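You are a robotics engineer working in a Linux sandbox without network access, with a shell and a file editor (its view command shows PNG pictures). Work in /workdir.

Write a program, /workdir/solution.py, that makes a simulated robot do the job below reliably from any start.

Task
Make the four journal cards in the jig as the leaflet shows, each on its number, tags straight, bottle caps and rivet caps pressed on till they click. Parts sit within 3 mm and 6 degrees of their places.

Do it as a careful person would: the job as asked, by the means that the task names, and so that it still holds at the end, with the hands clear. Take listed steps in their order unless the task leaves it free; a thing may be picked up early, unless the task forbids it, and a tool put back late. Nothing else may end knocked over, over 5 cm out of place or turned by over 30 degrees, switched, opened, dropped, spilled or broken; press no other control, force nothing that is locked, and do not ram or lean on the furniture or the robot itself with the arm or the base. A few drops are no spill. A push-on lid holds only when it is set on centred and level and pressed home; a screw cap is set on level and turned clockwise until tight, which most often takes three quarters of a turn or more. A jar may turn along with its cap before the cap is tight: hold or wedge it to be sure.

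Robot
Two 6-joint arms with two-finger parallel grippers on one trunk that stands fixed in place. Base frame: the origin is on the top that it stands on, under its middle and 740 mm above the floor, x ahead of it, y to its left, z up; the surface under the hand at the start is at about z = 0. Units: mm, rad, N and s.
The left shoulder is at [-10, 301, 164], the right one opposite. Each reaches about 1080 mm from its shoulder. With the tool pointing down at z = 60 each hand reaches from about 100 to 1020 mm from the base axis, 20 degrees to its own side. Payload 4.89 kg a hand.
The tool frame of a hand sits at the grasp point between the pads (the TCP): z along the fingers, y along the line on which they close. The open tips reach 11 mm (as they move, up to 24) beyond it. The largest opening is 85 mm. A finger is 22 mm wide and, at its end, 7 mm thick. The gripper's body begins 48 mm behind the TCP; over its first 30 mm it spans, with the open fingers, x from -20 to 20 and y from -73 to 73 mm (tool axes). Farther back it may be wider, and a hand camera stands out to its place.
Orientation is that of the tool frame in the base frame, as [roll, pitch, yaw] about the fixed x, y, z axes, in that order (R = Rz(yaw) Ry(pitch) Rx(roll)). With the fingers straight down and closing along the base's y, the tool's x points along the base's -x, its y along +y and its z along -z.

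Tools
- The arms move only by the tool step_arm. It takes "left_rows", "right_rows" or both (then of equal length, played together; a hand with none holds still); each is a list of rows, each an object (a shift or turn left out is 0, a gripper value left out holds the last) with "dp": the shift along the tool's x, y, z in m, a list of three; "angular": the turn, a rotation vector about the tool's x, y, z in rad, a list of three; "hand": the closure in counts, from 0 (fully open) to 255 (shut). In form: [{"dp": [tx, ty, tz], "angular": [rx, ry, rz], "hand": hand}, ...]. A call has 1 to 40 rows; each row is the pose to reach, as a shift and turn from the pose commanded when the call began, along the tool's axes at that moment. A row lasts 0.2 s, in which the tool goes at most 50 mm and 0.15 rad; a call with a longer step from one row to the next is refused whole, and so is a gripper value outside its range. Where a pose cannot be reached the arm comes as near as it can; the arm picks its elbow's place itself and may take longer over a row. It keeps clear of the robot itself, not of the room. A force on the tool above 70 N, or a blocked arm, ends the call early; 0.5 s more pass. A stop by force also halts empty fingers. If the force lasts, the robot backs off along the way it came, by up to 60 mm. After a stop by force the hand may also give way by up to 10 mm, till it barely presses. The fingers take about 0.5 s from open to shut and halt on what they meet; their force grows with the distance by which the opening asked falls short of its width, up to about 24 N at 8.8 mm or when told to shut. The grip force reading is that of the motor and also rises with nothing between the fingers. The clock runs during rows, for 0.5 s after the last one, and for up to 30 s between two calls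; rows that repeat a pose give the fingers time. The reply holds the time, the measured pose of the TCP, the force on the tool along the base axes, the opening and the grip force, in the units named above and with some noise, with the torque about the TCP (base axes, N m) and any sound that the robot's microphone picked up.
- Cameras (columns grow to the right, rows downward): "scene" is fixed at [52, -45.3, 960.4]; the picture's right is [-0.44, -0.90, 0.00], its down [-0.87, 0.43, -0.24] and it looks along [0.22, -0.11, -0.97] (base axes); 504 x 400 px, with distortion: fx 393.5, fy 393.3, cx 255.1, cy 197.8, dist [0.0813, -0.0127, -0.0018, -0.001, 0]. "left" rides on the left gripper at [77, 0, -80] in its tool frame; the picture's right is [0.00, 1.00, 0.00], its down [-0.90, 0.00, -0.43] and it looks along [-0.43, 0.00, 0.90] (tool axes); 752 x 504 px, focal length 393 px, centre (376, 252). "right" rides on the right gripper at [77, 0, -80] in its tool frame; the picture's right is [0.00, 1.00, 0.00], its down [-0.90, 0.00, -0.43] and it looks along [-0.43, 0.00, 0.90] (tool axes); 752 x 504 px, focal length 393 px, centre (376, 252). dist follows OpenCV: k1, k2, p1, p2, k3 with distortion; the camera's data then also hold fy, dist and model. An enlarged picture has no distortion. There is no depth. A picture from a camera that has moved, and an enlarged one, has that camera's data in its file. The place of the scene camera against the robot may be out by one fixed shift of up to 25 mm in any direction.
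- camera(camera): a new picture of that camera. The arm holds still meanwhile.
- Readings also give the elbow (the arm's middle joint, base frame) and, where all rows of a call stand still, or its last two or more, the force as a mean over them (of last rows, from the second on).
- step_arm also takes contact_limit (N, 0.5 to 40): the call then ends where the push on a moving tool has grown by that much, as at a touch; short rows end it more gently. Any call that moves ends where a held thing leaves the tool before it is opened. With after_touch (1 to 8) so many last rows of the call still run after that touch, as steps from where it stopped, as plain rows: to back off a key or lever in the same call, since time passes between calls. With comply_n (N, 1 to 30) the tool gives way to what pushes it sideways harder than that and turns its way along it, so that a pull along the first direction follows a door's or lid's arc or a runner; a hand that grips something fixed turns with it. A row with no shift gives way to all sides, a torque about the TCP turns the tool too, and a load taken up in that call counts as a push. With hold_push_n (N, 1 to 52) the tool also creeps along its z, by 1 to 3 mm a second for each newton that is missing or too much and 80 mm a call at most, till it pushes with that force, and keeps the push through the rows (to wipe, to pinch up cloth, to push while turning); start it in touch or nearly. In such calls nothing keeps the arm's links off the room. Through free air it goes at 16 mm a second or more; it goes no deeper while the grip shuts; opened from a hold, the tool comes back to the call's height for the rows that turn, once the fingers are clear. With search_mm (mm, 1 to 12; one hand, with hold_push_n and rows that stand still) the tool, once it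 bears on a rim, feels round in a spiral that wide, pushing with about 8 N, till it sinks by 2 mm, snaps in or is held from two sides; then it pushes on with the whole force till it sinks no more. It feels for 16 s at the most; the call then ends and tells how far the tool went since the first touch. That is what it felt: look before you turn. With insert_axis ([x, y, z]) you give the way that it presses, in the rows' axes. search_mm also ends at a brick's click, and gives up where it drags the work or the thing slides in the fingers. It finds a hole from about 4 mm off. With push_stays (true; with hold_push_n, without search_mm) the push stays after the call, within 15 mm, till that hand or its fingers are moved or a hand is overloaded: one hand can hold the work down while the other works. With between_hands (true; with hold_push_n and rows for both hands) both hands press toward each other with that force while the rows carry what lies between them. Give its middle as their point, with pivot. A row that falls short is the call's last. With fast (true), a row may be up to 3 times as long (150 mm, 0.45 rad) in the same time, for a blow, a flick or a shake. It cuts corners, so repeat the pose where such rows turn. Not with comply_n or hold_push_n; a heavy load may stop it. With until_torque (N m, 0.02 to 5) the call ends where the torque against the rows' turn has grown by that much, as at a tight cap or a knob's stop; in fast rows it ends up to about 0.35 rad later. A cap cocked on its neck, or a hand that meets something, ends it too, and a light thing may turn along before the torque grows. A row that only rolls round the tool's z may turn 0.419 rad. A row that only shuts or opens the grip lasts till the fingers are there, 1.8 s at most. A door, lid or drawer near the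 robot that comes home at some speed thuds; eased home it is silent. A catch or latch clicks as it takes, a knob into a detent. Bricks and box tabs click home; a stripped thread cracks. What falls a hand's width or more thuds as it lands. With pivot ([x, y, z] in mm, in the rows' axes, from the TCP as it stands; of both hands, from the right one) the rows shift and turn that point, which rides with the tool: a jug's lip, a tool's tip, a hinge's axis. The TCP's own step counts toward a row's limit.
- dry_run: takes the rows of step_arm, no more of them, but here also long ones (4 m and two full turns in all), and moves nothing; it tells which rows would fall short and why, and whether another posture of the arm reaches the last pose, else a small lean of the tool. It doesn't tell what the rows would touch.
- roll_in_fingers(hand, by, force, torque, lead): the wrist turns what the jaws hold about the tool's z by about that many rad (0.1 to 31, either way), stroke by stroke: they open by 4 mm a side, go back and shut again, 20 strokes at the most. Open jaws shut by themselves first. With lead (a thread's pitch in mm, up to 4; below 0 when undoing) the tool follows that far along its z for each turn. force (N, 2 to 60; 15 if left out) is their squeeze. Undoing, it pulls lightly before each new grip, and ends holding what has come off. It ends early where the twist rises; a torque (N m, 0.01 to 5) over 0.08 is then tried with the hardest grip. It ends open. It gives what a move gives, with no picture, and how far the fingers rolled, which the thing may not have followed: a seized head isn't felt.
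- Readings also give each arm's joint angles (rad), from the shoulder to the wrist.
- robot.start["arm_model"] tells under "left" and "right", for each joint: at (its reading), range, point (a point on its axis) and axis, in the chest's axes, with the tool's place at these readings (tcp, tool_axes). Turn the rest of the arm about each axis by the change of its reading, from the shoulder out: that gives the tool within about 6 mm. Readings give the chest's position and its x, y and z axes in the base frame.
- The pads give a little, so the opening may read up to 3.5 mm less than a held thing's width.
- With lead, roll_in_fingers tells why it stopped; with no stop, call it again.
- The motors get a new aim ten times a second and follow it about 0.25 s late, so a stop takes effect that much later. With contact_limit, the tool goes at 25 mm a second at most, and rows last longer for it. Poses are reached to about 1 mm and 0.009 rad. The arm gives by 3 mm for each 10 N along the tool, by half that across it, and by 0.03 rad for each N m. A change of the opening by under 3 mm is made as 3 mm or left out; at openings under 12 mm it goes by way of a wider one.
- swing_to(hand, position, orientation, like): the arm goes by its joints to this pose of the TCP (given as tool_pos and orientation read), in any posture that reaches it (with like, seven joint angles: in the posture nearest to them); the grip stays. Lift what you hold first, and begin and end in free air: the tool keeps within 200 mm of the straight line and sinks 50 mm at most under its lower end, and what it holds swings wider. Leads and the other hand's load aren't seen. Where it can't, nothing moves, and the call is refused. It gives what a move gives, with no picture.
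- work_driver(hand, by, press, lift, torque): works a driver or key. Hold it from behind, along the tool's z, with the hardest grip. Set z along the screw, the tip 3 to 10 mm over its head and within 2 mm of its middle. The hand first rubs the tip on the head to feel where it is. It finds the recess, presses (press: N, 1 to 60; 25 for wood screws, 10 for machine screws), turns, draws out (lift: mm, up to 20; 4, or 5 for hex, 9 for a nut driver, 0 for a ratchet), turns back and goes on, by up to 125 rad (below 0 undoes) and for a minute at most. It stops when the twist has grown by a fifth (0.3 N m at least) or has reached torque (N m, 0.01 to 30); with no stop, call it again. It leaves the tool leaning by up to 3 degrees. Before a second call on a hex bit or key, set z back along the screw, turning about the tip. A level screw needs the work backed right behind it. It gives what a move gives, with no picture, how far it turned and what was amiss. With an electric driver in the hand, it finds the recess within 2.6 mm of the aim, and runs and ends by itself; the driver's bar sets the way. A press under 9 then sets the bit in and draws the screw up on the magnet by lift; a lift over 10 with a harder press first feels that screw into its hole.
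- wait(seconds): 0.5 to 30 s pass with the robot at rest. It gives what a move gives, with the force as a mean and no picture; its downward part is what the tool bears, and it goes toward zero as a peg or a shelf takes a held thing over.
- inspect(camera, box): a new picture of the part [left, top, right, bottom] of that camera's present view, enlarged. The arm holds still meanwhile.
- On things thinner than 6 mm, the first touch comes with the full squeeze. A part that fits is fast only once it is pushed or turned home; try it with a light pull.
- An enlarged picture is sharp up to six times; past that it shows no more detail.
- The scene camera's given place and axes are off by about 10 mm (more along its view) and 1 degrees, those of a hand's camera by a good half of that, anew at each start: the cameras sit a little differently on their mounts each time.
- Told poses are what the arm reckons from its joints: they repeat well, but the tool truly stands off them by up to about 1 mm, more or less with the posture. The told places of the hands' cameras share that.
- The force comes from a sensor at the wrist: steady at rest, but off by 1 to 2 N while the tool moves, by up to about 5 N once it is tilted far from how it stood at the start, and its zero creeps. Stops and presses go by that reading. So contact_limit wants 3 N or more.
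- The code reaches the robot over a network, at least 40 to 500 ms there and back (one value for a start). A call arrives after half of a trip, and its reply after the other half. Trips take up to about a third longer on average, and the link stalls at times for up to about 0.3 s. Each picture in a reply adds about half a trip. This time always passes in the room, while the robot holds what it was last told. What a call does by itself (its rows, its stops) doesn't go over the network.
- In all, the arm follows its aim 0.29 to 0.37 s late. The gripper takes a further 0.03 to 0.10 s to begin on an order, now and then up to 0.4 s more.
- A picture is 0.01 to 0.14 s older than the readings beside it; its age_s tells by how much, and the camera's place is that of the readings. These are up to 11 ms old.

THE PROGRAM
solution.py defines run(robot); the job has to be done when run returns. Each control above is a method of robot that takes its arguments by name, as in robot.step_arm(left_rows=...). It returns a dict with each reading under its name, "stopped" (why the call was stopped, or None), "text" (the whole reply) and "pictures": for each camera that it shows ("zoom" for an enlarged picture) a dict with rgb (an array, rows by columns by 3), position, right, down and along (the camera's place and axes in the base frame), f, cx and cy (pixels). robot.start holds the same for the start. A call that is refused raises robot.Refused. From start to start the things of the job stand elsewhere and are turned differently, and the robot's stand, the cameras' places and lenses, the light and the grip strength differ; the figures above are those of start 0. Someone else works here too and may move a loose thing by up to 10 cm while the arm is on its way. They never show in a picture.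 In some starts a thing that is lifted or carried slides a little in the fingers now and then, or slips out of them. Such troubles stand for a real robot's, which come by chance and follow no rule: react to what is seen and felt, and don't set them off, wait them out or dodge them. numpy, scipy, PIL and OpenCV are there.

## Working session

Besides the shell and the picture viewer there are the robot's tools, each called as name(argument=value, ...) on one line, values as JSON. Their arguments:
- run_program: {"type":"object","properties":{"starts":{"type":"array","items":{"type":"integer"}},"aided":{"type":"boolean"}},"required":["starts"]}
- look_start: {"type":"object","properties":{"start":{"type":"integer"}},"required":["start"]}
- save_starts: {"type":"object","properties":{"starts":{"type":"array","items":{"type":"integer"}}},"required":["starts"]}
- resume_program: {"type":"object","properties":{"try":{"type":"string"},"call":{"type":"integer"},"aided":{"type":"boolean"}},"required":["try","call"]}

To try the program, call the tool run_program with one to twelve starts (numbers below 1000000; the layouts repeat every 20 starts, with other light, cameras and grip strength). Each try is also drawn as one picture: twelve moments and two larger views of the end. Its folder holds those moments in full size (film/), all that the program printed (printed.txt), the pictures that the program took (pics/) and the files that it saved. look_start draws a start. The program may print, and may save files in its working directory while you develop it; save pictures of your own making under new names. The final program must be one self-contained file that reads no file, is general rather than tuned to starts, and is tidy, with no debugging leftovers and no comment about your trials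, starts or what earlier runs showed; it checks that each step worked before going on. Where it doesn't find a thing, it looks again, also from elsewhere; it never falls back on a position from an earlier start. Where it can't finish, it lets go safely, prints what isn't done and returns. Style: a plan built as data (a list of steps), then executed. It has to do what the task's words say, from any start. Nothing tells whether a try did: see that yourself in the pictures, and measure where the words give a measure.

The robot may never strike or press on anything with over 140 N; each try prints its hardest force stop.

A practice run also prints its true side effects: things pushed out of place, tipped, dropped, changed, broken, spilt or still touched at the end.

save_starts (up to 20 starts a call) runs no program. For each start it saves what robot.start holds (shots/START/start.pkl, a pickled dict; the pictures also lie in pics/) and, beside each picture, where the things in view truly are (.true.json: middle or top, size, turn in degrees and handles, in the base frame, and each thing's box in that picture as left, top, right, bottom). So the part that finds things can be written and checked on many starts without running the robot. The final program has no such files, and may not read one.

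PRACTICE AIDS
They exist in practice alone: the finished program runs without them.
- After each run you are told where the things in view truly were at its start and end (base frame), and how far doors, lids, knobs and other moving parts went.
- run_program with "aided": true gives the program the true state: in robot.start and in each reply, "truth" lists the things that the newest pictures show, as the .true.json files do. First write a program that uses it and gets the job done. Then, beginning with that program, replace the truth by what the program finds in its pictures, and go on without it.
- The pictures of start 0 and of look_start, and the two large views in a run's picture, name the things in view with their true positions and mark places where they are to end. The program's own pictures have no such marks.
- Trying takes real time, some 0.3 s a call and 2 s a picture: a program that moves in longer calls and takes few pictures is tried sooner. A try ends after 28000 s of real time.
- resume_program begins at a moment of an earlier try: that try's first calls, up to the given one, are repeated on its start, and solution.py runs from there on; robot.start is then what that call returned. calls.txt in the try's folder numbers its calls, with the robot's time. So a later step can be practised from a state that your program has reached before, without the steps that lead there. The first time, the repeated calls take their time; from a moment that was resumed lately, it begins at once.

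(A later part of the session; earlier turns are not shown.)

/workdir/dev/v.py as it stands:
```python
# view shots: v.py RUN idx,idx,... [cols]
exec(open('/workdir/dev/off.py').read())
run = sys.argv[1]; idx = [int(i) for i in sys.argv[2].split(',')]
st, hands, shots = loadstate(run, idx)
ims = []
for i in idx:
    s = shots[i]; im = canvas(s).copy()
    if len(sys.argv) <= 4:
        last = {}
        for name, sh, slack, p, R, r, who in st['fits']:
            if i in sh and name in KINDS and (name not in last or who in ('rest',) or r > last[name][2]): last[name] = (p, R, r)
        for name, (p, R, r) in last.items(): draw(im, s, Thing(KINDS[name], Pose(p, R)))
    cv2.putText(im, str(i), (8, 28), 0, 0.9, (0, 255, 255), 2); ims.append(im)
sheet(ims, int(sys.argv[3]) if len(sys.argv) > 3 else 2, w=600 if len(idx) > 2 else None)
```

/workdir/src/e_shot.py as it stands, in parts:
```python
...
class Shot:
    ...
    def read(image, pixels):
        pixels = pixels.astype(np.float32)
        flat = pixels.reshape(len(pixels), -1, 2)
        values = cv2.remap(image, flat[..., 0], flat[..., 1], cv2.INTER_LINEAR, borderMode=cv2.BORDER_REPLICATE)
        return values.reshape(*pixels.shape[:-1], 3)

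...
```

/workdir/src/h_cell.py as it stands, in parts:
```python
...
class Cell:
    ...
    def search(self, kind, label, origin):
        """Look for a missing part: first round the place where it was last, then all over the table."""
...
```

```bash
cd /workdir && sed -n '/== rivet cap on card 8/,/== rivet cap on card 5/p' runs/021_start6/log.txt | sed -E 's/settled \[[^]]*\] [0-9]+//; s/shares.*shots/shots/; s/  TRUE.*//' | cut -c1-200; sed -n '/== rivet cap on card 9/,/END/p' runs/021_start6/log.txt | sed -E 's/settled \[[^]]*\] [0-9]+//; s/shares.*shots/shots/; s/  TRUE.*//' | cut -c1-200
```

```text
[549 960s] == rivet cap on card 8
[553 966s]   locate True rivet cap [ 206.01 -249.53    0.  ] yaw -0.4 tilt 0.0 was [ 208.67 -248.79    4.  ] shots [142, 143]
[553 966s]   choose left cost 0.2 lean 0 cam down yaw 60 depth -0.0 grounded direct [ 206.01 -249.53    0.  ] cpu 0.3
[557 974s]   locate True rivet cap [ 205.88 -249.46    0.  ] yaw -3.5 tilt 0.0 was [ 206.01 -249.53    0.  ] shots [144, 145]
[559 980s]   feel 4 True  end [0.22 0.16 3.31] z 23.6 F [-0.3  0.3  0.6]
[562 985s]   taken gap 12.9
[566 991s]   base card 8 [ 381.92 -104.07   20.  ] yaw -89.9 tilt 0.0 moved [ 0.02  0.14 -0.  ] share 0.78 shots [146, 147]
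[566 991s]   gauge d_tool [-3.64 -0.86  3.65] rot [ 0.57 -0.18  5.34] shares [0.83, 0.88] shot 147 carried [ 364.86 -112.67   54.64] yaw -95.6 tilt 0.5
[569 998s]   feel 4.5 True  end [0.47 0.03 2.64] z 54.6 F [-0.7 -0.3  0.7]
[576 1007s]   locate True rivet cap [ 371.26 -113.01   32.5 ] yaw -88.3 tilt 90.0 was [ 368.06 -115.87   27.9 ] shots [149, 150]
[576 1007s]   seated False [-2.07  4.33  6.5 ] yaw 25.2 tilt 90.0 share 0.55 shot 150
[576 1007s] !! TROUBLE Trouble the rivet cap did not settle in its place | gap 85.1 at [ 361.8 -115.8  182.4]
[576 1007s]   choose left cost 9.7 lean 37 cam up yaw 95 depth -6.5 grounded RELAY 90>22 [ 371.26 -113.01   32.5 ] cpu 1.6
[580 1017s]   locate True rivet cap [ 371.44 -118.03   31.  ] yaw -86.7 tilt 0.0 was [ 371.26 -113.01   32.5 ] shots [151, 152]
[580 1017s]   choose left cost -1.1 lean 0 cam up yaw 103 depth -0.0 grounded direct [ 371.44 -118.03   31.  ] cpu 0.1
[584 1022s]   locate True rivet cap [ 369.99 -116.51   31.  ] yaw -86.1 tilt 0.0 was [ 371.44 -118.03   31.  ] shots [153, 154]
[589 1032s]   feel 4 False  end [ 0.01 -0.39  0.21] z 51.5 F [0.2 0.  0.3]
[591 1036s]   taken gap 14.5
[595 1040s]   base card 8 [ 381.38 -103.81   20.  ] yaw -89.7 tilt 0.0 moved [-0.53  0.25 -0.  ] share 0.83 shots [155, 156]
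[595 1040s]   gauge d_tool [ 0.91 -0.06  0.  ] rot [ 0.    0.   -0.99] shares [0.66, 0.57] shot 156 carried [ 366.63 -113.93   62.2 ] yaw -89.0 tilt 0.3
[597 1044s]   feel 4.5 True  end [ 0.51 -0.35  6.  ] z 50.9 F [-0.1 -0.3  0.8]
[599 1046s]   gauge d_tool [0.35 0.05 0.  ] rot [ 0.   -0.   -0.66] shares [0.74] shot 157 carried [ 366.7  -114.56   61.9 ] yaw -89.2 tilt 0.3
[603 1053s]   feel 4.5 True  end [0.28 0.12 6.  ] z 50.9 F [-0.4  0.2  0.8]
[605 1055s]   gauge d_tool [0.18 0.29 0.  ] rot [-0.    0.    0.25] shares [0.71] shot 158 carried [ 366.98 -114.44   61.7 ] yaw -90.0 tilt 0.3
[610 1063s]   feel 4.5 True  end [ 0.13 -0.66  6.2 ] z 51.1 F [0.  0.  0.9]
[612 1065s]   gauge d_tool [-0.14  0.02 -0.  ] rot [-0.    0.    0.69] shares [0.72] shot 159 carried [ 367.32 -115.48   61.  ] yaw -90.7 tilt 0.3
[615 1070s]   feel 4.5 True  end [ 1.16 -0.5   6.5 ] z 51.4 F [0.8 0.7 0.7]
[617 1072s]   gauge d_tool [ 0.09 -0.28 -0.  ] rot [ 0.   0.  -0.4] shares [0.74] shot 160 carried [ 365.38 -115.26   61.7 ] yaw -89.7 tilt 0.3
[619 1076s]   feel 4.5 True  end [ 0.25 -0.18  6.1 ] z 51.0 F [-0.3  0.6  1.3]
[621 1078s]   gauge d_tool [0.15 0.25 0.  ] rot [-0.   -0.    0.65] shares [0.72] shot 161 carried [ 366.9  -114.47   61.6 ] yaw -90.3 tilt 0.3
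[623 1083s]   feel 4.5 True  end [ 0.95 -0.39  6.6 ] z 51.5 F [0.4 0.1 0.9]
[625 1084s] !! TROUBLE Trouble the rivet cap does not go down into its place | gap 14.5 at [ 366.2 -117.5   81.8]
[625 1084s]   landing [410.    65.12   3.89] yaw -60.0 tilt 0.0
[629 1097s]   feel 4.5 True  end [ 0.3  -0.3   7.01] z 25.3 F [ 0.  -0.1  1.4]
[635 1106s]   locate True rivet cap [408.93  63.23  -0.  ] yaw -61.6 tilt 0.0 was [410.27  64.74   4.89] shots [163, 164]
[635 1106s]   choose left cost -1.1 lean 0 cam up yaw 178 depth -0.0 grounded direct [408.93  63.23  -0.  ] cpu 0.1
[639 1110s]   locate True rivet cap [408.82  63.09   0.  ] yaw -61.9 tilt 0.0 was [408.93  63.23  -0.  ] shots [165, 166]
[645 1121s]   feel 4 True  end [0.28 0.31 3.51] z 23.8 F [-0.6 -0.4  1.4]
[648 1126s]   taken gap 12.4
[652 1131s]   base card 8 [ 380.72 -104.02   20.  ] yaw -90.0 tilt 0.0 moved [-0.66 -0.2   0.  ] share 0.87 shots [167, 168]
[652 1131s]   gauge d_tool [-0.23  1.26 -0.  ] rot [-0.    0.    0.22] shares [0.85] shot 168 carried [ 366.71 -113.91   58.2 ] yaw -90.0 tilt 0.1
[655 1137s]   feel 4.5 False  end [ 0.48 -0.58  2.3 ] z 50.8 F [-0.9  0.3  4. ]
[656 1140s]    heard snap
[658 1141s]   seated True [ 0.09 -0.12  1.9 ] yaw 0.5 tilt 0.0 share 0.92 shot 169
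[661 1148s]   feel 20 True  end [ 0.77 -0.28 13.77] z 60.8 F [-0.4  0.6  2.6]
[662 1149s] == rivet cap on card 5
[721 1250s] == rivet cap on card 9
[725 1258s]   locate True rivet cap [ 215.63 -466.01    9.  ] yaw 2.4 tilt 0.0 was [ 214.36 -470.64    4.  ] shots [184, 185]
[725 1258s]   choose left cost 4.8 lean 6 cam down yaw 52 depth 0.0 grounded direct [ 215.63 -466.01    9.  ] cpu 0.3
[730 1267s]   locate True rivet cap [ 215.69 -465.93    9.  ] yaw 7.4 tilt 0.0 was [ 215.63 -466.01    9.  ] shots [186, 187]
[736 1277s]     left hand out of reach, approached as far as the arm can: row 8 (row 8: the arm would meet the robot's body; short by 4.0 mm and 0.0 rad)
[736 1277s] !! TROUBLE Trouble the left arm does not reach down there | gap 20.7 at [ 218.4 -460.4   42.1]
[737 1279s]   choose left cost 5.3 lean 6 cam down yaw 37 depth -0.0 grounded direct [ 215.69 -465.93    9.  ] cpu 0.3
[741 1283s]   locate True rivet cap [ 215.75 -466.01    9.  ] yaw 4.9 tilt 0.0 was [ 215.69 -465.93    9.  ] shots [188, 189]
[747 1294s]     left hand out of reach, approached as far as the arm can: row 12 (row 12: the arm would meet the robot's body; short by 4.0 mm and 0.0 rad)
[747 1294s] !! TROUBLE Trouble the left arm does not reach down there | gap 20.7 at [ 222.2 -461.4   36.7]
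[748 1296s]   choose left cost 5.3 lean 6 cam up yaw -145 depth 0.0 grounded direct [ 215.75 -466.01    9.  ] cpu 0.4
[752 1304s]   locate True rivet cap [ 215.39 -466.21    9.  ] yaw 3.9 tilt 0.0 was [ 215.75 -466.01    9.  ] shots [190, 191]
[758 1314s]     left hand out of reach, approached as far as the arm can: row 10 (row 10: the arm would meet the robot's body; short by 3.0 mm and 0.0 rad)
[758 1314s] !! TROUBLE Trouble the left arm does not reach down there | gap 20.7 at [ 222.6 -461.7   39.1]
[759 1317s]   choose left cost 6.2 lean 12 cam down yaw 74 depth -0.0 grounded direct [ 215.39 -466.21    9.  ] cpu 0.5
[763 1324s]   locate True rivet cap [ 215.69 -465.65    9.  ] yaw 1.5 tilt 0.0 was [ 215.39 -466.21    9.  ] shots [192, 193]
[765 1330s]   feel 4 True  end [-0.04 -0.48  3.35] z 34.4 F [ 0.8 -0.1  1.7]
[768 1335s]   taken gap 12.9
[772 1342s]   base card 9 [ 290.31 -213.97   20.  ] yaw -89.9 tilt 0.0 moved [ 0.77 -0.43  0.  ] share 0.68 shots [194, 195]
[772 1342s]   gauge d_tool [-2.42 -0.94  1.46] rot [ 3.46 -0.59 -0.44] shares [0.81, 0.86] shot 195 carried [ 279.14 -225.33   55.88] yaw -90.3 tilt 3.6
[778 1352s]   feel 4.5 True  end [ 0.56 -0.3   5.38] z 56.4 F [-0.6  0.   0.8]
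[780 1354s]   gauge d_tool [ 0.64 -0.2  -0.14] rot [-0.15 -0.   -0.71] shares [0.92] shot 196 carried [ 279.05 -226.6    55.4 ] yaw -89.2 tilt 3.7
[782 1358s]   feel 4.5 True  end [ 0.47 -0.09  5.4 ] z 56.4 F [-0.7 -0.7  1. ]
[784 1360s]   gauge d_tool [ 0.34  0.19 -0.08] rot [0.96 0.03 4.44] shares [0.88] shot 197 carried [ 278.63 -226.63   55.02] yaw -94.5 tilt 3.8
[786 1364s]   feel 4.5 True  end [ 0.17 -0.12  5.22] z 56.2 F [-0.1 -0.4  1.1]
[793 1377s]   locate True rivet cap [ 278.38 -226.19   36.  ] yaw -83.4 tilt 180.0 was [ 274.6  -224.62   27.9 ] shots [199, 200]
[793 1377s]   seated False [ 1.19  3.04 10.  ] yaw 6.5 tilt 180.0 share 0.51 shot 200
[793 1377s] !! TROUBLE Trouble the rivet cap did not settle in its place | gap 85.1 at [ 280.9 -224.3  181.8]
[793 1377s]   choose left cost 28.6 lean 60 cam up yaw -123 depth -10.0 grounded RELAY 180>90 [ 278.38 -226.19   36.  ] cpu 3.7
[797 1388s]   locate True rivet cap [ 277.65 -226.9    26.  ] yaw 85.8 tilt 0.0 was [ 278.38 -226.19   36.  ] shots [201, 202]
[797 1388s]   choose left cost -0.7 lean 0 cam down yaw -84 depth -0.0 grounded direct [ 277.65 -226.9    26.  ] cpu 0.1
[801 1394s]   locate True rivet cap [ 278.72 -226.01   28.43] yaw 85.8 tilt 0.0 was [ 277.65 -226.9    26.  ] shots [203, 204]
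[803 1401s]   feel 4 False  end [-0.22  0.31  0.68] z 49.4 F [-0.9 -0.6  2.2]
[805 1405s]   taken gap 14.0
[809 1413s]   base card 9 [ 292.25 -213.78   20.  ] yaw -89.1 tilt 0.0 moved [1.93 0.19 0.  ] share 0.47 shots [205, 206]
[809 1413s]   gauge d_tool [-0.02  0.51 -0.  ] rot [-0.01  0.    1.95] shares [0.76] shot 206 carried [ 275.68 -224.89   59.83] yaw -92.2 tilt 0.2
[813 1420s]   feel 4.5 True  end [-0.35  0.14  4.73] z 51.0 F [-0.7 -1.2  1.1]
[816 1424s]   seated True [0.06 0.36 1.9 ] yaw 0.7 tilt 0.0 share 0.88 shot 207
[819 1430s]    heard snap
[819 1430s]   feel 20 True  end [ 0.48  0.01 13.47] z 60.5 F [-1.   0.7  2.9]
[824 1446s] END number eight card [381.0, -105.0, 26.0] yaw -90.0 tilt 0 [20.0, 31.0]
```

```bash
cd /workdir && python dev/v.py 021_start6 70,74,147,168,195,150 3 && cp tmp/a.png tmp/b.png; grep -h "gauge" runs/021_start{0,3,6,10,12,17,19,2}/log.txt | sed -E 's/.*d_tool (\[[^]]*\]) rot (\[[^]]*\]) shares (\[[^]]*\]).*TRUE (\S+ \S+ \S+).*/\1 \2 \3 \4/' | grep -E "\[0\.[0-9]+, 0" | head -60
```

```text
[ 0.18  0.55 -1.37] [-0.55 -0.73 -0.08] [0.79, 0.86] navy bottle cap
[ 1.46 -1.23 -2.13] [ 6.29 -2.5   0.19] [0.66, 0.73] wish tag [274.0,
[ 0.83 -1.2  -0.27] [-0.71 -2.13 -3.25] [0.96, 0.98] brass rivet cap
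[-0.32 -1.23 -5.47] [ 0.05  1.21 -0.55] [0.28, 0.88] navy bottle cap
[ 0.31 -0.09 -3.75] [-0.09  0.01  0.34] [0.48, 0.87] navy bottle cap
[ 1.2   0.27 -2.86] [-1.36 -1.11  0.03] [0.5, 0.92] navy bottle cap
[ 0.29  1.02 -1.42] [-4.73 -0.39 -0.03] [0.64, 0.87] navy bottle cap
[ 0.58 -1.12 -3.46] [ 0.92 -1.48 -0.27] [0.32, 0.88] navy bottle cap
[-0.81 -0.17 -0.85] [-0.58 -0.72 -0.57] [0.88, 0.9] navy bottle cap
[ 3.83 -0.71 -5.4 ] [3.73 0.19 0.22] [0.52, 0.69] wish tag [368.0,
[-3.64 -0.86  3.65] [ 0.57 -0.18  5.34] [0.83, 0.88] brass rivet cap
[ 0.91 -0.06  0.  ] [ 0.    0.   -0.99] [0.66, 0.57] brass rivet cap
[-2.42 -0.94  1.46] [ 3.46 -0.59 -0.44] [0.81, 0.86] brass rivet cap
[-1.52 -0.37 -1.06] [ 2.68  0.53 -0.29] [0.64, 0.73] number eight card
[-0.36 -2.06 -1.43] [ 7.53 -1.25 -1.3 ] [0.6, 0.84] navy bottle cap
[-0.13  0.01 -1.05] [-1.37 -0.62  1.41] [0.79, 0.9] navy bottle cap
[ 0.23  1.3  -1.61] [-3.24 -0.07  0.01] [0.44, 0.86] number eight card
[-0.88 -0.6  -1.47] [-1.71 -2.93 -2.21] [0.84, 0.94] brass rivet cap
[-2.64 -0.9   2.71] [ 0.22  0.7  -0.95] [0.78, 0.96] brass rivet cap
[-1.5  -0.71  0.  ] [-0.    0.   -2.47] [0.97, 0.94] brass rivet cap
[-0.52  0.45 -0.77] [-1.8   0.33 -0.15] [0.52, 0.71] number eight card
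[-1.42  0.43  0.58] [-2.66 -1.15 -0.88] [0.83, 0.85] brass rivet cap
[-0.51 -0.65 -0.88] [ 2.87 -0.15 -0.06] [0.67, 0.82] white daisy [381.0,
[-1.45 -0.28 -1.14] [ 1.82 -5.21  0.55] [0.99, 0.99] brass rivet cap
[ 1.3  -0.88 -0.28] [-0.09 -0.   -0.41] [0.82, 0.66] brass rivet cap
[1.55 0.53 0.01] [-0.   -0.    0.34] [0.99, 0.93] brass rivet cap
[-1.54 -0.21  0.51] [ 0.07 -0.    0.21] [0.97, 0.96] brass rivet cap
[-0.16 -1.49 -1.88] [ 6.21 -0.6  -2.06] [0.58, 0.87] navy bottle cap
[ 0.51  1.14 -1.78] [-4.31 -0.8  -1.07] [0.65, 0.89] navy bottle cap
[-1.29  0.1  -0.29] [-0.77 -1.35  0.52] [0.76, 0.78] brass rivet cap
[-1.5   0.08  0.01] [0.   0.   0.18] [0.87, 0.62] brass rivet cap
[ 2.09 -0.03 -0.02] [1.94 1.77 0.86] [0.8, 0.83] brass rivet cap
[-0.87 -0.42  2.2 ] [ 0.12 -1.19 -2.32] [0.89, 0.92] brass rivet cap
[-1.31 -0.69 -0.  ] [ 0.   -0.   -0.35] [0.85, 0.79] brass rivet cap
[-1.02  0.8  -0.  ] [-0.01  0.    2.82] [0.85, 0.41] brass rivet cap
[-1.6  -0.65 -0.67] [-0.67 -3.99 -2.32] [0.83, 0.88] brass rivet cap
```

View /workdir/tmp/b.png

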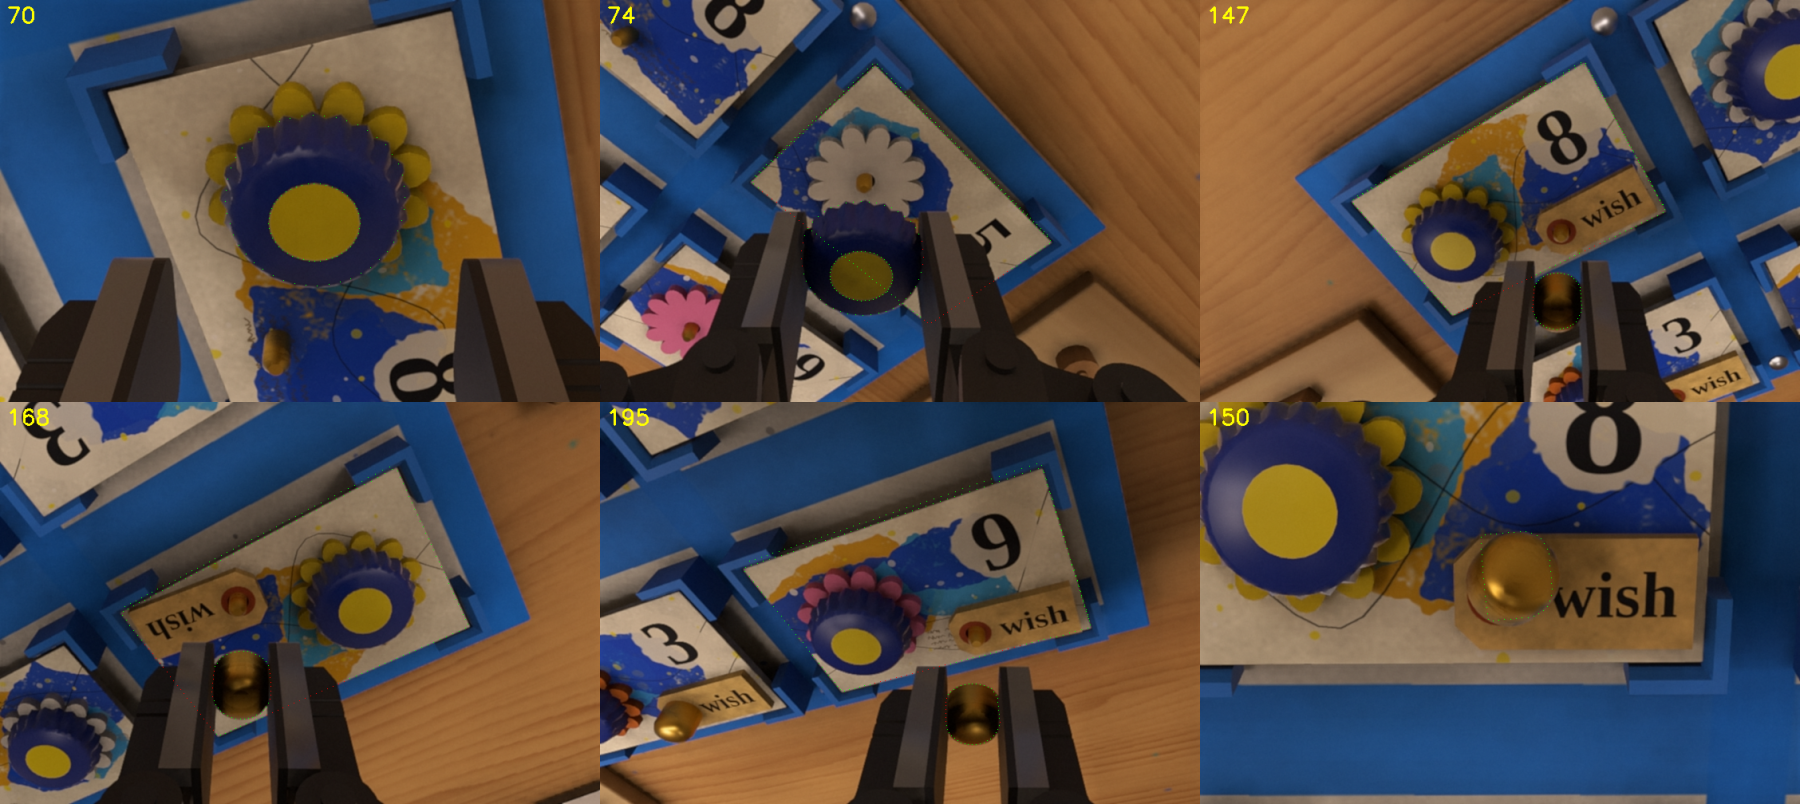

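```bash
cd /workdir && cat > tmp/capstat.py <<'E'
import re, glob, sys, numpy as np
rows=[]
for f in glob.glob('runs/021_start*/log.txt'):
    L=open(f).read().split('\n'); kind=None
    for i,l in enumerate(L):
        m=re.search(r'== (\w+)',l)
        if m: kind=m.group(1)
        if kind!='bottle': continue
        m=re.search(r'choose (\w+) .* lean (\S+) cam (\w+) yaw (\S+) depth (\S+)',l)
        if m: ch=m.groups()
        m=re.search(r'locate True .*? yaw (\S+) .*yaw (\S+) tilt',l)
        if m: ty=float(m.group(2))
        m=re.search(r'feel 4 .* end \[(.*?)\]',l)
        if m: end=m.group(1)
        m=re.search(r'taken gap (\S+)',l)
        if m and 'gauge' in L[i+2]:
            g=re.search(r'd_tool \[(.*?)\] rot \[(.*?)\] shares (\[.*?\])',L[i+2])
            rows.append((round((float(ch[3])-ty))%90, m.group(1), ch[1], ch[4], end, g.group(1), g.group(2), g.group(3), f[14:16]))
for r in sorted(rows): print(*r, sep=' | ')
E
python tmp/capstat.py
```

```text
0 | 29.0 | 0 | -1.8 | -0.36  0.42 -0.99 | -0.73 -0.81 -0.   |  0.   -0.    0.98 | [0.77] | 12
0 | 29.2 | 18 | -1.8 |  0.81 -0.24 -0.03 | -0.14 -0.21  0.05 | -0.55  0.   -1.71 | [0.73] | 6/
0 | 29.3 | 0 | -1.8 |  0.42  0.42 -0.99 | -0.88 -0.61  0.   |  0.  -0.  -0.1 | [0.87] | 10
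2 | 29.2 | 0 | -1.8 | -0.22 -0.19 -0.09 | 0.11 0.16 0.   |  0.   -0.    0.04 | [0.9] | 6/
15 | 28.3 | 6 | -1.8 | -0.3   0.55 -0.11 | -0.08 -0.21  0.01 |  0.14 -0.    1.36 | [0.76] | 12
30 | 29.2 | 0 | -1.8 |  0.15 -0.77  0.51 |  0.51  1.14 -1.78 | -4.31 -0.8  -1.07 | [0.65, 0.89] | 2/
30 | 29.2 | 0 | -1.8 | -0.18  0.37 -0.09 | -0.41  0.04  0.   | -0.  -0.   0.8 | [0.68] | 0/
30 | 29.2 | 0 | -1.8 | -0.33 -0.3   0.41 | -0.37  0.24 -0.   | -0.   -0.   -0.72 | [0.68] | 17
45 | 28.1 | 0 | -1.8 |  0.57  0.15 -0.49 |  0.58 -1.12 -3.46 |  0.92 -1.48 -0.27 | [0.32, 0.88] | 6/
45 | 28.1 | 0 | -1.8 | -0.3   0.09 -0.59 |  0.18  0.55 -1.37 | -0.55 -0.73 -0.08 | [0.79, 0.86] | 0/
45 | 28.3 | 0 | -1.8 |  0.6  -0.01 -0.89 |  1.2   0.27 -2.86 | -1.36 -1.11  0.03 | [0.5, 0.92] | 6/
45 | 28.4 | 0 | -1.8 | -0.03 -0.08  0.51 | -0.18  0.03 -0.   |  0.   -0.01 -0.9  | [0.86] | 19
45 | 28.4 | 0 | -1.8 | -0.11 -0.21  0.11 | -0.38  1.21 -0.   | -0.    0.    1.03 | [0.82] | 19
45 | 28.4 | 0 | -1.8 | -0.41  0.27  0.11 | -0.83 -0.23 -0.   |  0.   -0.   -0.37 | [0.7] | 17
45 | 28.5 | 0 | -1.8 | -0.16  0.22 -0.19 | -0.5  -0.33  0.   | -0.    0.    0.56 | [0.7] | 2/
60 | 29.0 | 0 | -1.8 |  0.41  0.17 -1.09 | -0.03 -0.14 -0.   |  0.   -0.    0.13 | [0.77] | 12
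60 | 29.2 | 0 | -1.8 |  0.01 -0.36 -0.59 | -0.76  0.85  0.   | 0.   0.   0.26 | [0.58] | 0/
60 | 29.2 | 0 | -1.8 |  0.07 -0.67 -0.09 | -0.67  0.17  0.   |  0.   -0.    0.25 | [0.79] | 2/
60 | 29.2 | 0 | -1.8 | 0.16 0.5  0.11 | -0.22  0.14  0.   | 0.   0.   0.31 | [0.82] | 17
60 | 29.2 | 6 | -1.8 |  0.01 -0.71  0.09 | -0.45 -0.12  0.05 |  0.19 -0.    1.86 | [0.8] | 19
60 | 29.3 | 0 | -1.8 | -0.43 -0.47  0.11 | -0.4  0.2 -0.  | -0. -0.  1. | [0.71] | 10
75 | 28.1 | 6 | -1.8 | -0.67  0.05  0.09 | -0.32 -1.23 -5.47 |  0.05  1.21 -0.55 | [0.28, 0.88] | 3/
75 | 28.3 | 0 | -1.8 |  0.11  0.15 -0.79 | -0.57  0.46 -0.   | 0.  0.  0.6 | [0.7] | 6/
75 | 28.3 | 0 | -1.8 |  0.38  0.62 -0.39 | -0.19  0.29  0.   |  0.   -0.    0.61 | [0.84] | 12
75 | 28.4 | 0 | -1.8 | -0.27  0.95  0.51 | -0.36 -2.06 -1.43 |  7.53 -1.25 -1.3  | [0.6, 0.84] | 10
75 | 28.4 | 6 | -1.8 |  0.25 -0.1  -0.01 | -0.13  0.01 -1.05 | -1.37 -0.62  1.41 | [0.79, 0.9] | 10
75 | 28.4 | 6 | -1.8 | -0.13  0.01  0.49 | -0.48 -0.29  0.05 |  0.18 -0.01  1.81 | [0.85] | 17
75 | 28.4 | 6 | -1.8 | -0.3  -0.14 -0.01 | -0.77  0.16  0.08 |  0.08 -0.    0.71 | [0.67] | 0/
75 | 28.5 | 6 | -1.8 | -0.57  0.27 -0.01 | -0.16 -1.49 -1.88 |  6.21 -0.6  -2.06 | [0.58, 0.87] | 2/
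86 | 29.2 | 0 | -1.8 | -0.11  0.23  0.31 |  0.29  1.02 -1.42 | -4.73 -0.39 -0.03 | [0.64, 0.87] | 6/
```

```bash
cd /workdir && python dev/v.py 021_start0 113,114,115,116,131,132 3; sed -n '/== rivet cap on card 5/,$p' runs/021_start2/log.txt | grep -v -E "gauge|END|base card" | sed -E 's/settled \[[^]]*\] [0-9]+//; s/was .*shots/shots/; s/  TRUE brass rivet cap/ T/; s/rivet cap//' | cut -c1-170 | head -90
```

```text
[455 808s] ==  on card 5
[462 830s]   locate False  [ 594.19 -395.46   36.69] yaw 123.5 tilt 90.0 shots [121, 122] T [366.0, -116.0, 31.0] yaw -10.0 tilt 0
[462 830s] !! TROUBLE Trouble the  is not where it was | gap 84.7 at [ 522.8 -400.6  142.6]
[468 844s]   search found  [ 585.01 -396.69   12.  ] yaw 0.4 tilt 0.0 T [366.0, -116.0, 31.0] yaw -10.0 tilt 0 shot 125
[472 859s]   locate False  [ 592.62 -399.06   29.46] yaw 0.4 tilt 0.0 shots [126, 127] T [366.0, -116.0, 31.0] yaw -10.0 tilt 0
[472 859s] !! TROUBLE Trouble the  is not where it was | gap 84.7 at [ 516.8 -396.7  150.9]
[486 886s]   search found  [ 356.  -114.1    2. ] yaw -0.4 tilt 0.0 T [366.0, -116.0, 31.0] yaw -10.0 tilt 0 shot 134
[490 892s]   locate True  [ 368.95 -114.79   29.5 ] yaw 1.3 tilt 90.0 shots [135, 136] T [366.0, -116.0, 31.0] yaw -10.0 tilt 0
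[490 892s] !! TROUBLE Trouble neither hand can get at the  | gap 84.7 at [ 348.6 -114.   156.5]
[494 901s]   locate True  [ 430.35 -505.52    0.  ] yaw -1.9 tilt 0.0 shots [137, 138] T [366.0, -116.0, 31.0] yaw -10.0 tilt 0
[494 901s]   choose left cost 8.8 lean 24 cam down yaw 98 depth -0.0 grounded direct [ 430.35 -505.52    0.  ] cpu 0.2
[498 907s]   locate True  [ 431.34 -503.97    0.  ] yaw 1.7 tilt 0.0 shots [139, 140] T [366.0, -116.0, 31.0] yaw -10.0 tilt 0
[505 919s]   feel 4 True  end [ 0.25 -0.21  3.73] z 26.4 F [ 0.9 -1.2 -0.1]
[508 925s]   taken gap 13.3
[517 939s]   feel 4.5 True  end [-0.39 -0.16  6.01] z 57.1 F [ 1.2  1.  -0.2]
[522 947s]   feel 4.5 True  end [0.46 0.3  6.02] z 57.1 F [ 1.3  0.9 -0.9]
[527 954s]   feel 4.5 True  end [0.79 0.05 6.82] z 57.1 F [ 0.7  0.5 -0.4]
[531 960s]   feel 4.5 True  end [0.44 0.33 6.92] z 57.2 F [ 0.9  0.9 -0.5]
[537 969s]   feel 4.5 True  end [-0.43 -0.7   7.01] z 57.3 F [ 0.9  0.8 -0.6]
[541 975s]   feel 4.5 True  end [ 0.15 -0.16  6.92] z 57.2 F [ 0.7  0.5 -0.3]
[543 977s] !! TROUBLE Trouble the  does not go down into its place | gap 12.9 at [ 380.  -223.5   81.6]
[543 977s]   landing [190.   -15.98   0.69] yaw -140.0 tilt 0.0
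[548 992s]   feel 4.5 True  end [-0.08 -0.38  6.04] z 26.7 F [ 0.8  0.6 -0.9]
[554 1001s]   locate True  [192.32 -17.3    3.54] yaw -140.5 tilt 0.0 shots [149, 150] T [366.0, -116.0, 31.0] yaw -10.0 tilt 0
[554 1001s]   choose left cost -1.1 lean 0 cam up yaw -20 depth -0.0 grounded direct [192.32 -17.3    3.54] cpu 0.1
[558 1005s]   locate True  [192.35 -17.31   2.81] yaw -140.5 tilt 0.0 shots [151, 152] T [366.0, -116.0, 31.0] yaw -10.0 tilt 0
[560 1012s]   feel 4 True  end [ 0.05 -0.19  1.  ] z 24.1 F [ 0.8 -0.1 -1. ]
[563 1017s]   taken gap 12.6
[570 1027s]   feel 4.5 True  end [ 0.23 -0.61  9.11] z 55.1 F [ 0.6 -0.1 -0.6]
[578 1038s]   feel 4.5 True  end [ 0.42 -0.15  8.71] z 54.7 F [ 0.7  0.  -0.4]
[585 1048s]   feel 4.5 True  end [-0.64  0.04  8.9 ] z 54.9 F [0.8 0.  0.1]
[589 1053s]   feel 4.5 True  end [-0.17  0.05  8.9 ] z 54.9 F [1.3 0.1 0. ]
[597 1064s]   feel 4.5 True  end [-0.45 -0.02  8.9 ] z 54.9 F [ 1.   0.1 -0.2]
[605 1075s]   feel 4.5 True  end [ 0.76 -0.23  9.  ] z 55.0 F [ 1.   0.  -0.4]
[607 1077s] !! TROUBLE Trouble the  does not go down into its place | gap 12.6 at [ 366.3 -226.2   82.4]
[607 1077s]   landing [ 470.   -225.73    2.84] yaw -80.0 tilt 0.0
[611 1089s]   feel 4.5 True  end [0.33 0.01 6.17] z 24.5 F [ 0.9 -0.1 -0.1]
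[617 1098s]   locate True  [ 469.86 -225.61    3.52] yaw -80.1 tilt 0.0 shots [161, 162] T [366.0, -116.0, 31.0] yaw -10.0 tilt 0
[617 1098s]   choose left cost -1.1 lean 0 cam up yaw -10 depth -0.0 grounded direct [ 469.86 -225.61    3.52] cpu 0.1
[621 1102s]   locate True  [ 470.14 -225.59    3.3 ] yaw -80.1 tilt 0.0 shots [163, 164] T [366.0, -116.0, 31.0] yaw -10.0 tilt 0
[623 1108s]   feel 4 True  end [-0.24  0.39  0.41] z 24.0 F [ 1.   0.  -0.6]
[626 1113s]   taken gap 12.9
[632 1122s]   feel 4.5 True  end [-0.12  0.43  7.6 ] z 53.0 F [ 1.2 -0.1 -0.1]
[636 1128s]   feel 4.5 True  end [0.14 0.18 7.5 ] z 52.9 F [ 1.2  0.  -0.5]
[644 1139s]   feel 4.5 True  end [-0.42 -0.31  7.9 ] z 53.3 F [ 0.8 -0.3 -0.1]
[648 1145s]   feel 4.5 True  end [ 0.23 -0.25  7.6 ] z 53.0 F [ 1.   0.  -0.3]
[652 1151s]   feel 4.5 True  end [-0.19  0.03  7.6 ] z 53.0 F [ 1.2  0.2 -0.4]
[657 1158s]   feel 4.5 True  end [ 0.57 -0.25  7.51] z 52.9 F [ 1.2  0.2 -0.3]
[659 1160s] !! TROUBLE Trouble the  does not go down into its place | gap 12.9 at [ 368.4 -226.6   82. ]
[659 1160s]   landing [ 470.   -225.99    3.42] yaw -90.0 tilt 0.0
[664 1174s]   feel 4.5 True  end [ 0.08 -0.32  5.98] z 24.3 F [1.2 0.3 0.1]
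[670 1182s]   locate True  [ 471.02 -226.26    3.23] yaw -90.1 tilt 0.0 shots [173, 174] T [366.0, -116.0, 31.0] yaw -10.0 tilt 0
[670 1182s]   choose left cost -1.1 lean 0 cam up yaw 30 depth -0.0 grounded direct [ 471.02 -226.26    3.23] cpu 0.1
[674 1187s]   locate True  [ 471.19 -226.16    3.05] yaw -90.1 tilt 0.0 shots [175, 176] T [366.0, -116.0, 31.0] yaw -10.0 tilt 0
[677 1194s]   feel 4 True  end [0.01 0.36 0.66] z 24.0 F [ 1.2  0.1 -0.4]
[680 1200s]   taken gap 12.6
[690 1213s]   feel 4.5 True  end [ 0.58 -0.04  9.44] z 55.1 F [1.5 0.  0.2]
[694 1219s]   feel 4.5 True  end [ 0.1  -0.02  9.54] z 55.2 F [ 0.7 -0.4  0.5]
[698 1224s]   feel 4.5 True  end [-0.22  0.21  9.54] z 55.2 F [ 1.  -0.4  0.3]
[702 1230s]   feel 4.5 True  end [0.07 0.27 9.44] z 55.1 F [1.1 0.4 0.9]
[710 1240s]   feel 4.5 True  end [-0.2  -0.31  9.35] z 55.0 F [ 1.3 -0.1  0.4]
[714 1246s]   feel 4.5 True  end [-0.17 -0.07  9.45] z 55.1 F [1.3 0.3 0.6]
[716 1248s] !! TROUBLE Trouble the  does not go down into its place | gap 12.6 at [ 366.  -227.2   82. ]
[716 1248s]   landing [ 470.   -225.66    3.18] yaw -80.0 tilt 0.0
[721 1261s]   feel 4.5 True  end [ 0.08 -0.01  5.96] z 24.3 F [ 1.  -0.2  0.4]
[727 1270s]   locate True  [ 469.59 -225.5     3.41] yaw -80.3 tilt 0.0 shots [185, 186] T [366.0, -116.0, 31.0] yaw -10.0 tilt 0
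[727 1270s]   choose left cost -1.1 lean 0 cam up yaw 50 depth -0.0 grounded direct [ 469.59 -225.5     3.41] cpu 0.1
[731 1275s]   locate True  [ 469.93 -225.35    4.14] yaw -80.3 tilt 0.0 shots [187, 188] T [366.0, -116.0, 31.0] yaw -10.0 tilt 0
[737 1286s]   feel 4 False  end [-0.03  0.25  0.17] z 24.6 F [ 1.1 -0.2 -0.4]
[739 1290s]   taken gap 13.3
[746 1300s]   feel 4.5 True  end [ 0.13  0.19 10.14] z 55.2 F [0.6 0.  0.4]
[750 1305s]   feel 4.5 True  end [ 0.35  0.01 10.24] z 55.3 F [ 0.7 -0.2  0.6]
[758 1316s]   feel 4.5 True  end [ 0.65 -0.11  9.74] z 54.8 F [ 0.9 -0.2  0.8]
[762 1322s]   feel 4.5 True  end [ 0.1  -0.04  9.94] z 55.0 F [0.4 0.1 0.4]
[768 1330s]   feel 4.5 True  end [0.01 0.15 9.84] z 54.9 F [ 0.6 -0.1  0.7]
[772 1335s]   feel 4.5 True  end [ 0.09 -0.38  9.84] z 54.9 F [ 0.6  0.2 -0.1]
[774 1337s] !! TROUBLE Trouble the  does not go down into its place | gap 12.9 at [ 364.9 -226.3   82.1]
[774 1337s]   landing [ 470.   -105.43    3.73] yaw -70.0 tilt 0.0
[781 1353s]   feel 4.5 True  end [ 0.15 -0.3   6.01] z 24.3 F [ 0.7  0.  -0.2]
[787 1363s]   locate True  [ 469.14 -105.99   10.  ] yaw 52.4 tilt 180.0 shots [197, 198] T [366.0, -116.0, 31.0] yaw -10.0 tilt 0
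[787 1363s]   choose left cost 29.6 lean 53 cam up yaw 22 depth -10.0 grounded RELAY 180>90 [ 469.14 -105.99   10.  ] cpu 3.2
[791 1371s]   locate True  [ 468.79 -106.21    2.8 ] yaw 107.2 tilt 0.0 shots [199, 200] T [366.0, -116.0, 31.0] yaw -10.0 tilt 0
[791 1371s]   choose left cost -0.8 lean 0 cam down yaw 47 depth -0.0 grounded direct [ 468.79 -106.21    2.8 ] cpu 0.1
[795 1377s]   locate True  [ 469.14 -105.79    2.89] yaw 107.2 tilt 0.0 shots [201, 202] T [366.0, -116.0, 31.0] yaw -10.0 tilt 0
[797 1383s]   feel 4 False  end [0.66 0.29 0.62] z 23.8 F [0.2 0.6 2.1]
[799 1387s]   taken gap 12.9
[805 1399s]   feel 4.5 True  end [ 0.3  -0.05  9.51] z 55.1 F [0.9 0.  0.4]
[813 1410s]   feel 4.5 True  end [0.39 0.21 9.51] z 55.1 F [ 1.3 -0.4  0.2]
[818 1416s]   feel 4.5 True  end [ 0.29 -0.47  9.41] z 55.0 F [1.1 0.2 0.1]
[823 1423s]   feel 4.5 True  end [ 0.05 -0.45  9.51] z 55.1 F [ 0.7 -0.2  0.3]
```

View /workdir/tmp/a.png

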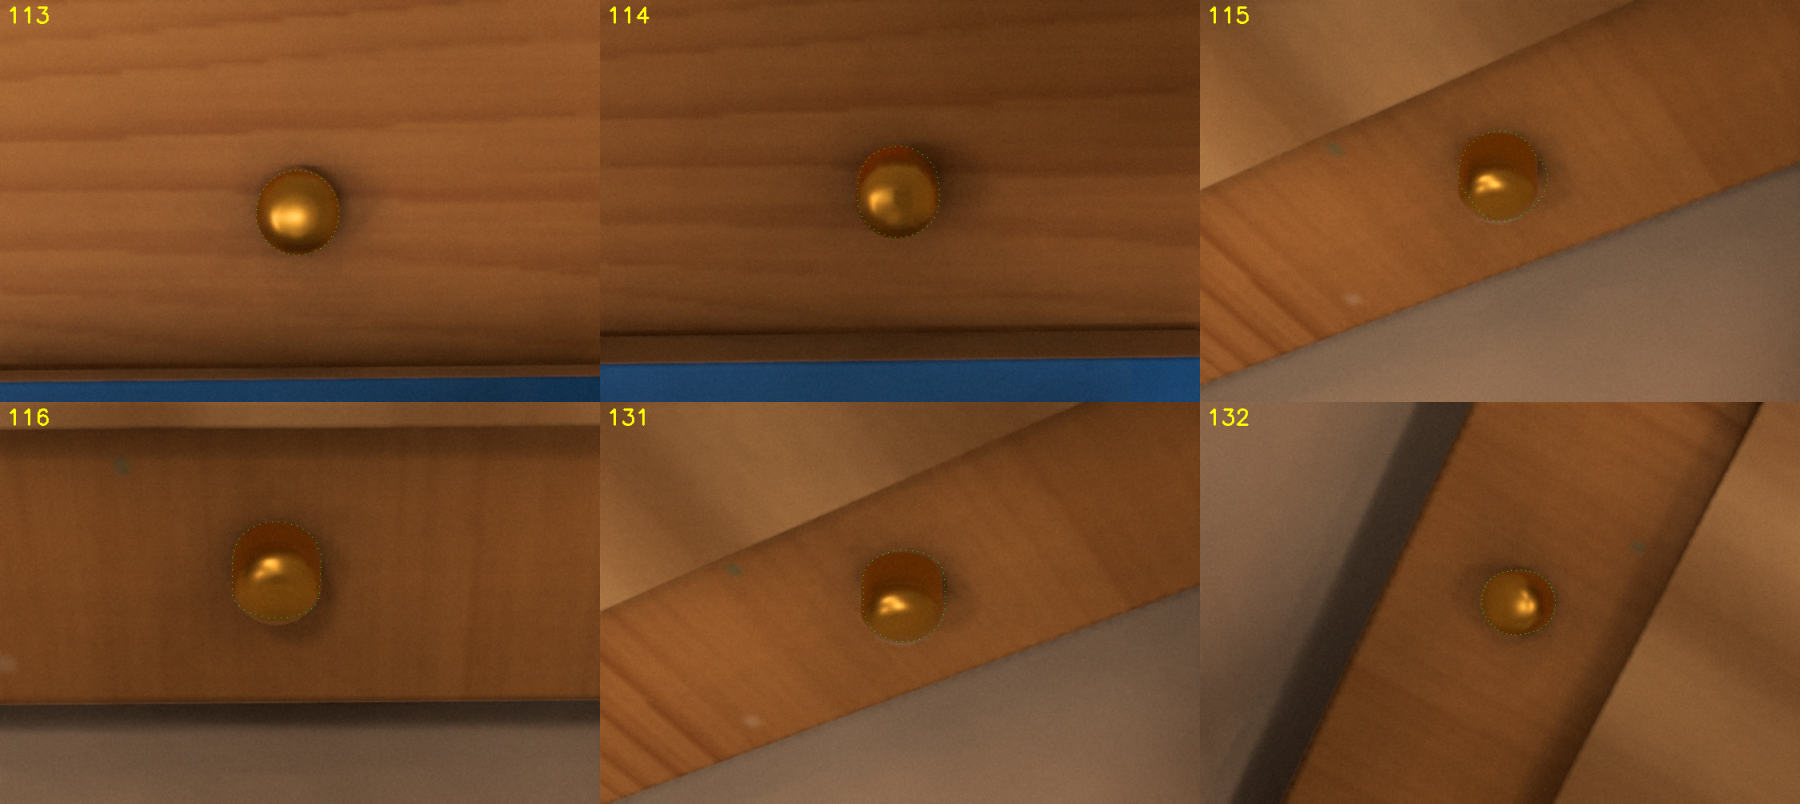

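```bash
cd /workdir && python dev/v.py 021_start2 139,140,149,150,151,152,121,122,126 3 raw
```

```text
(no output)
```

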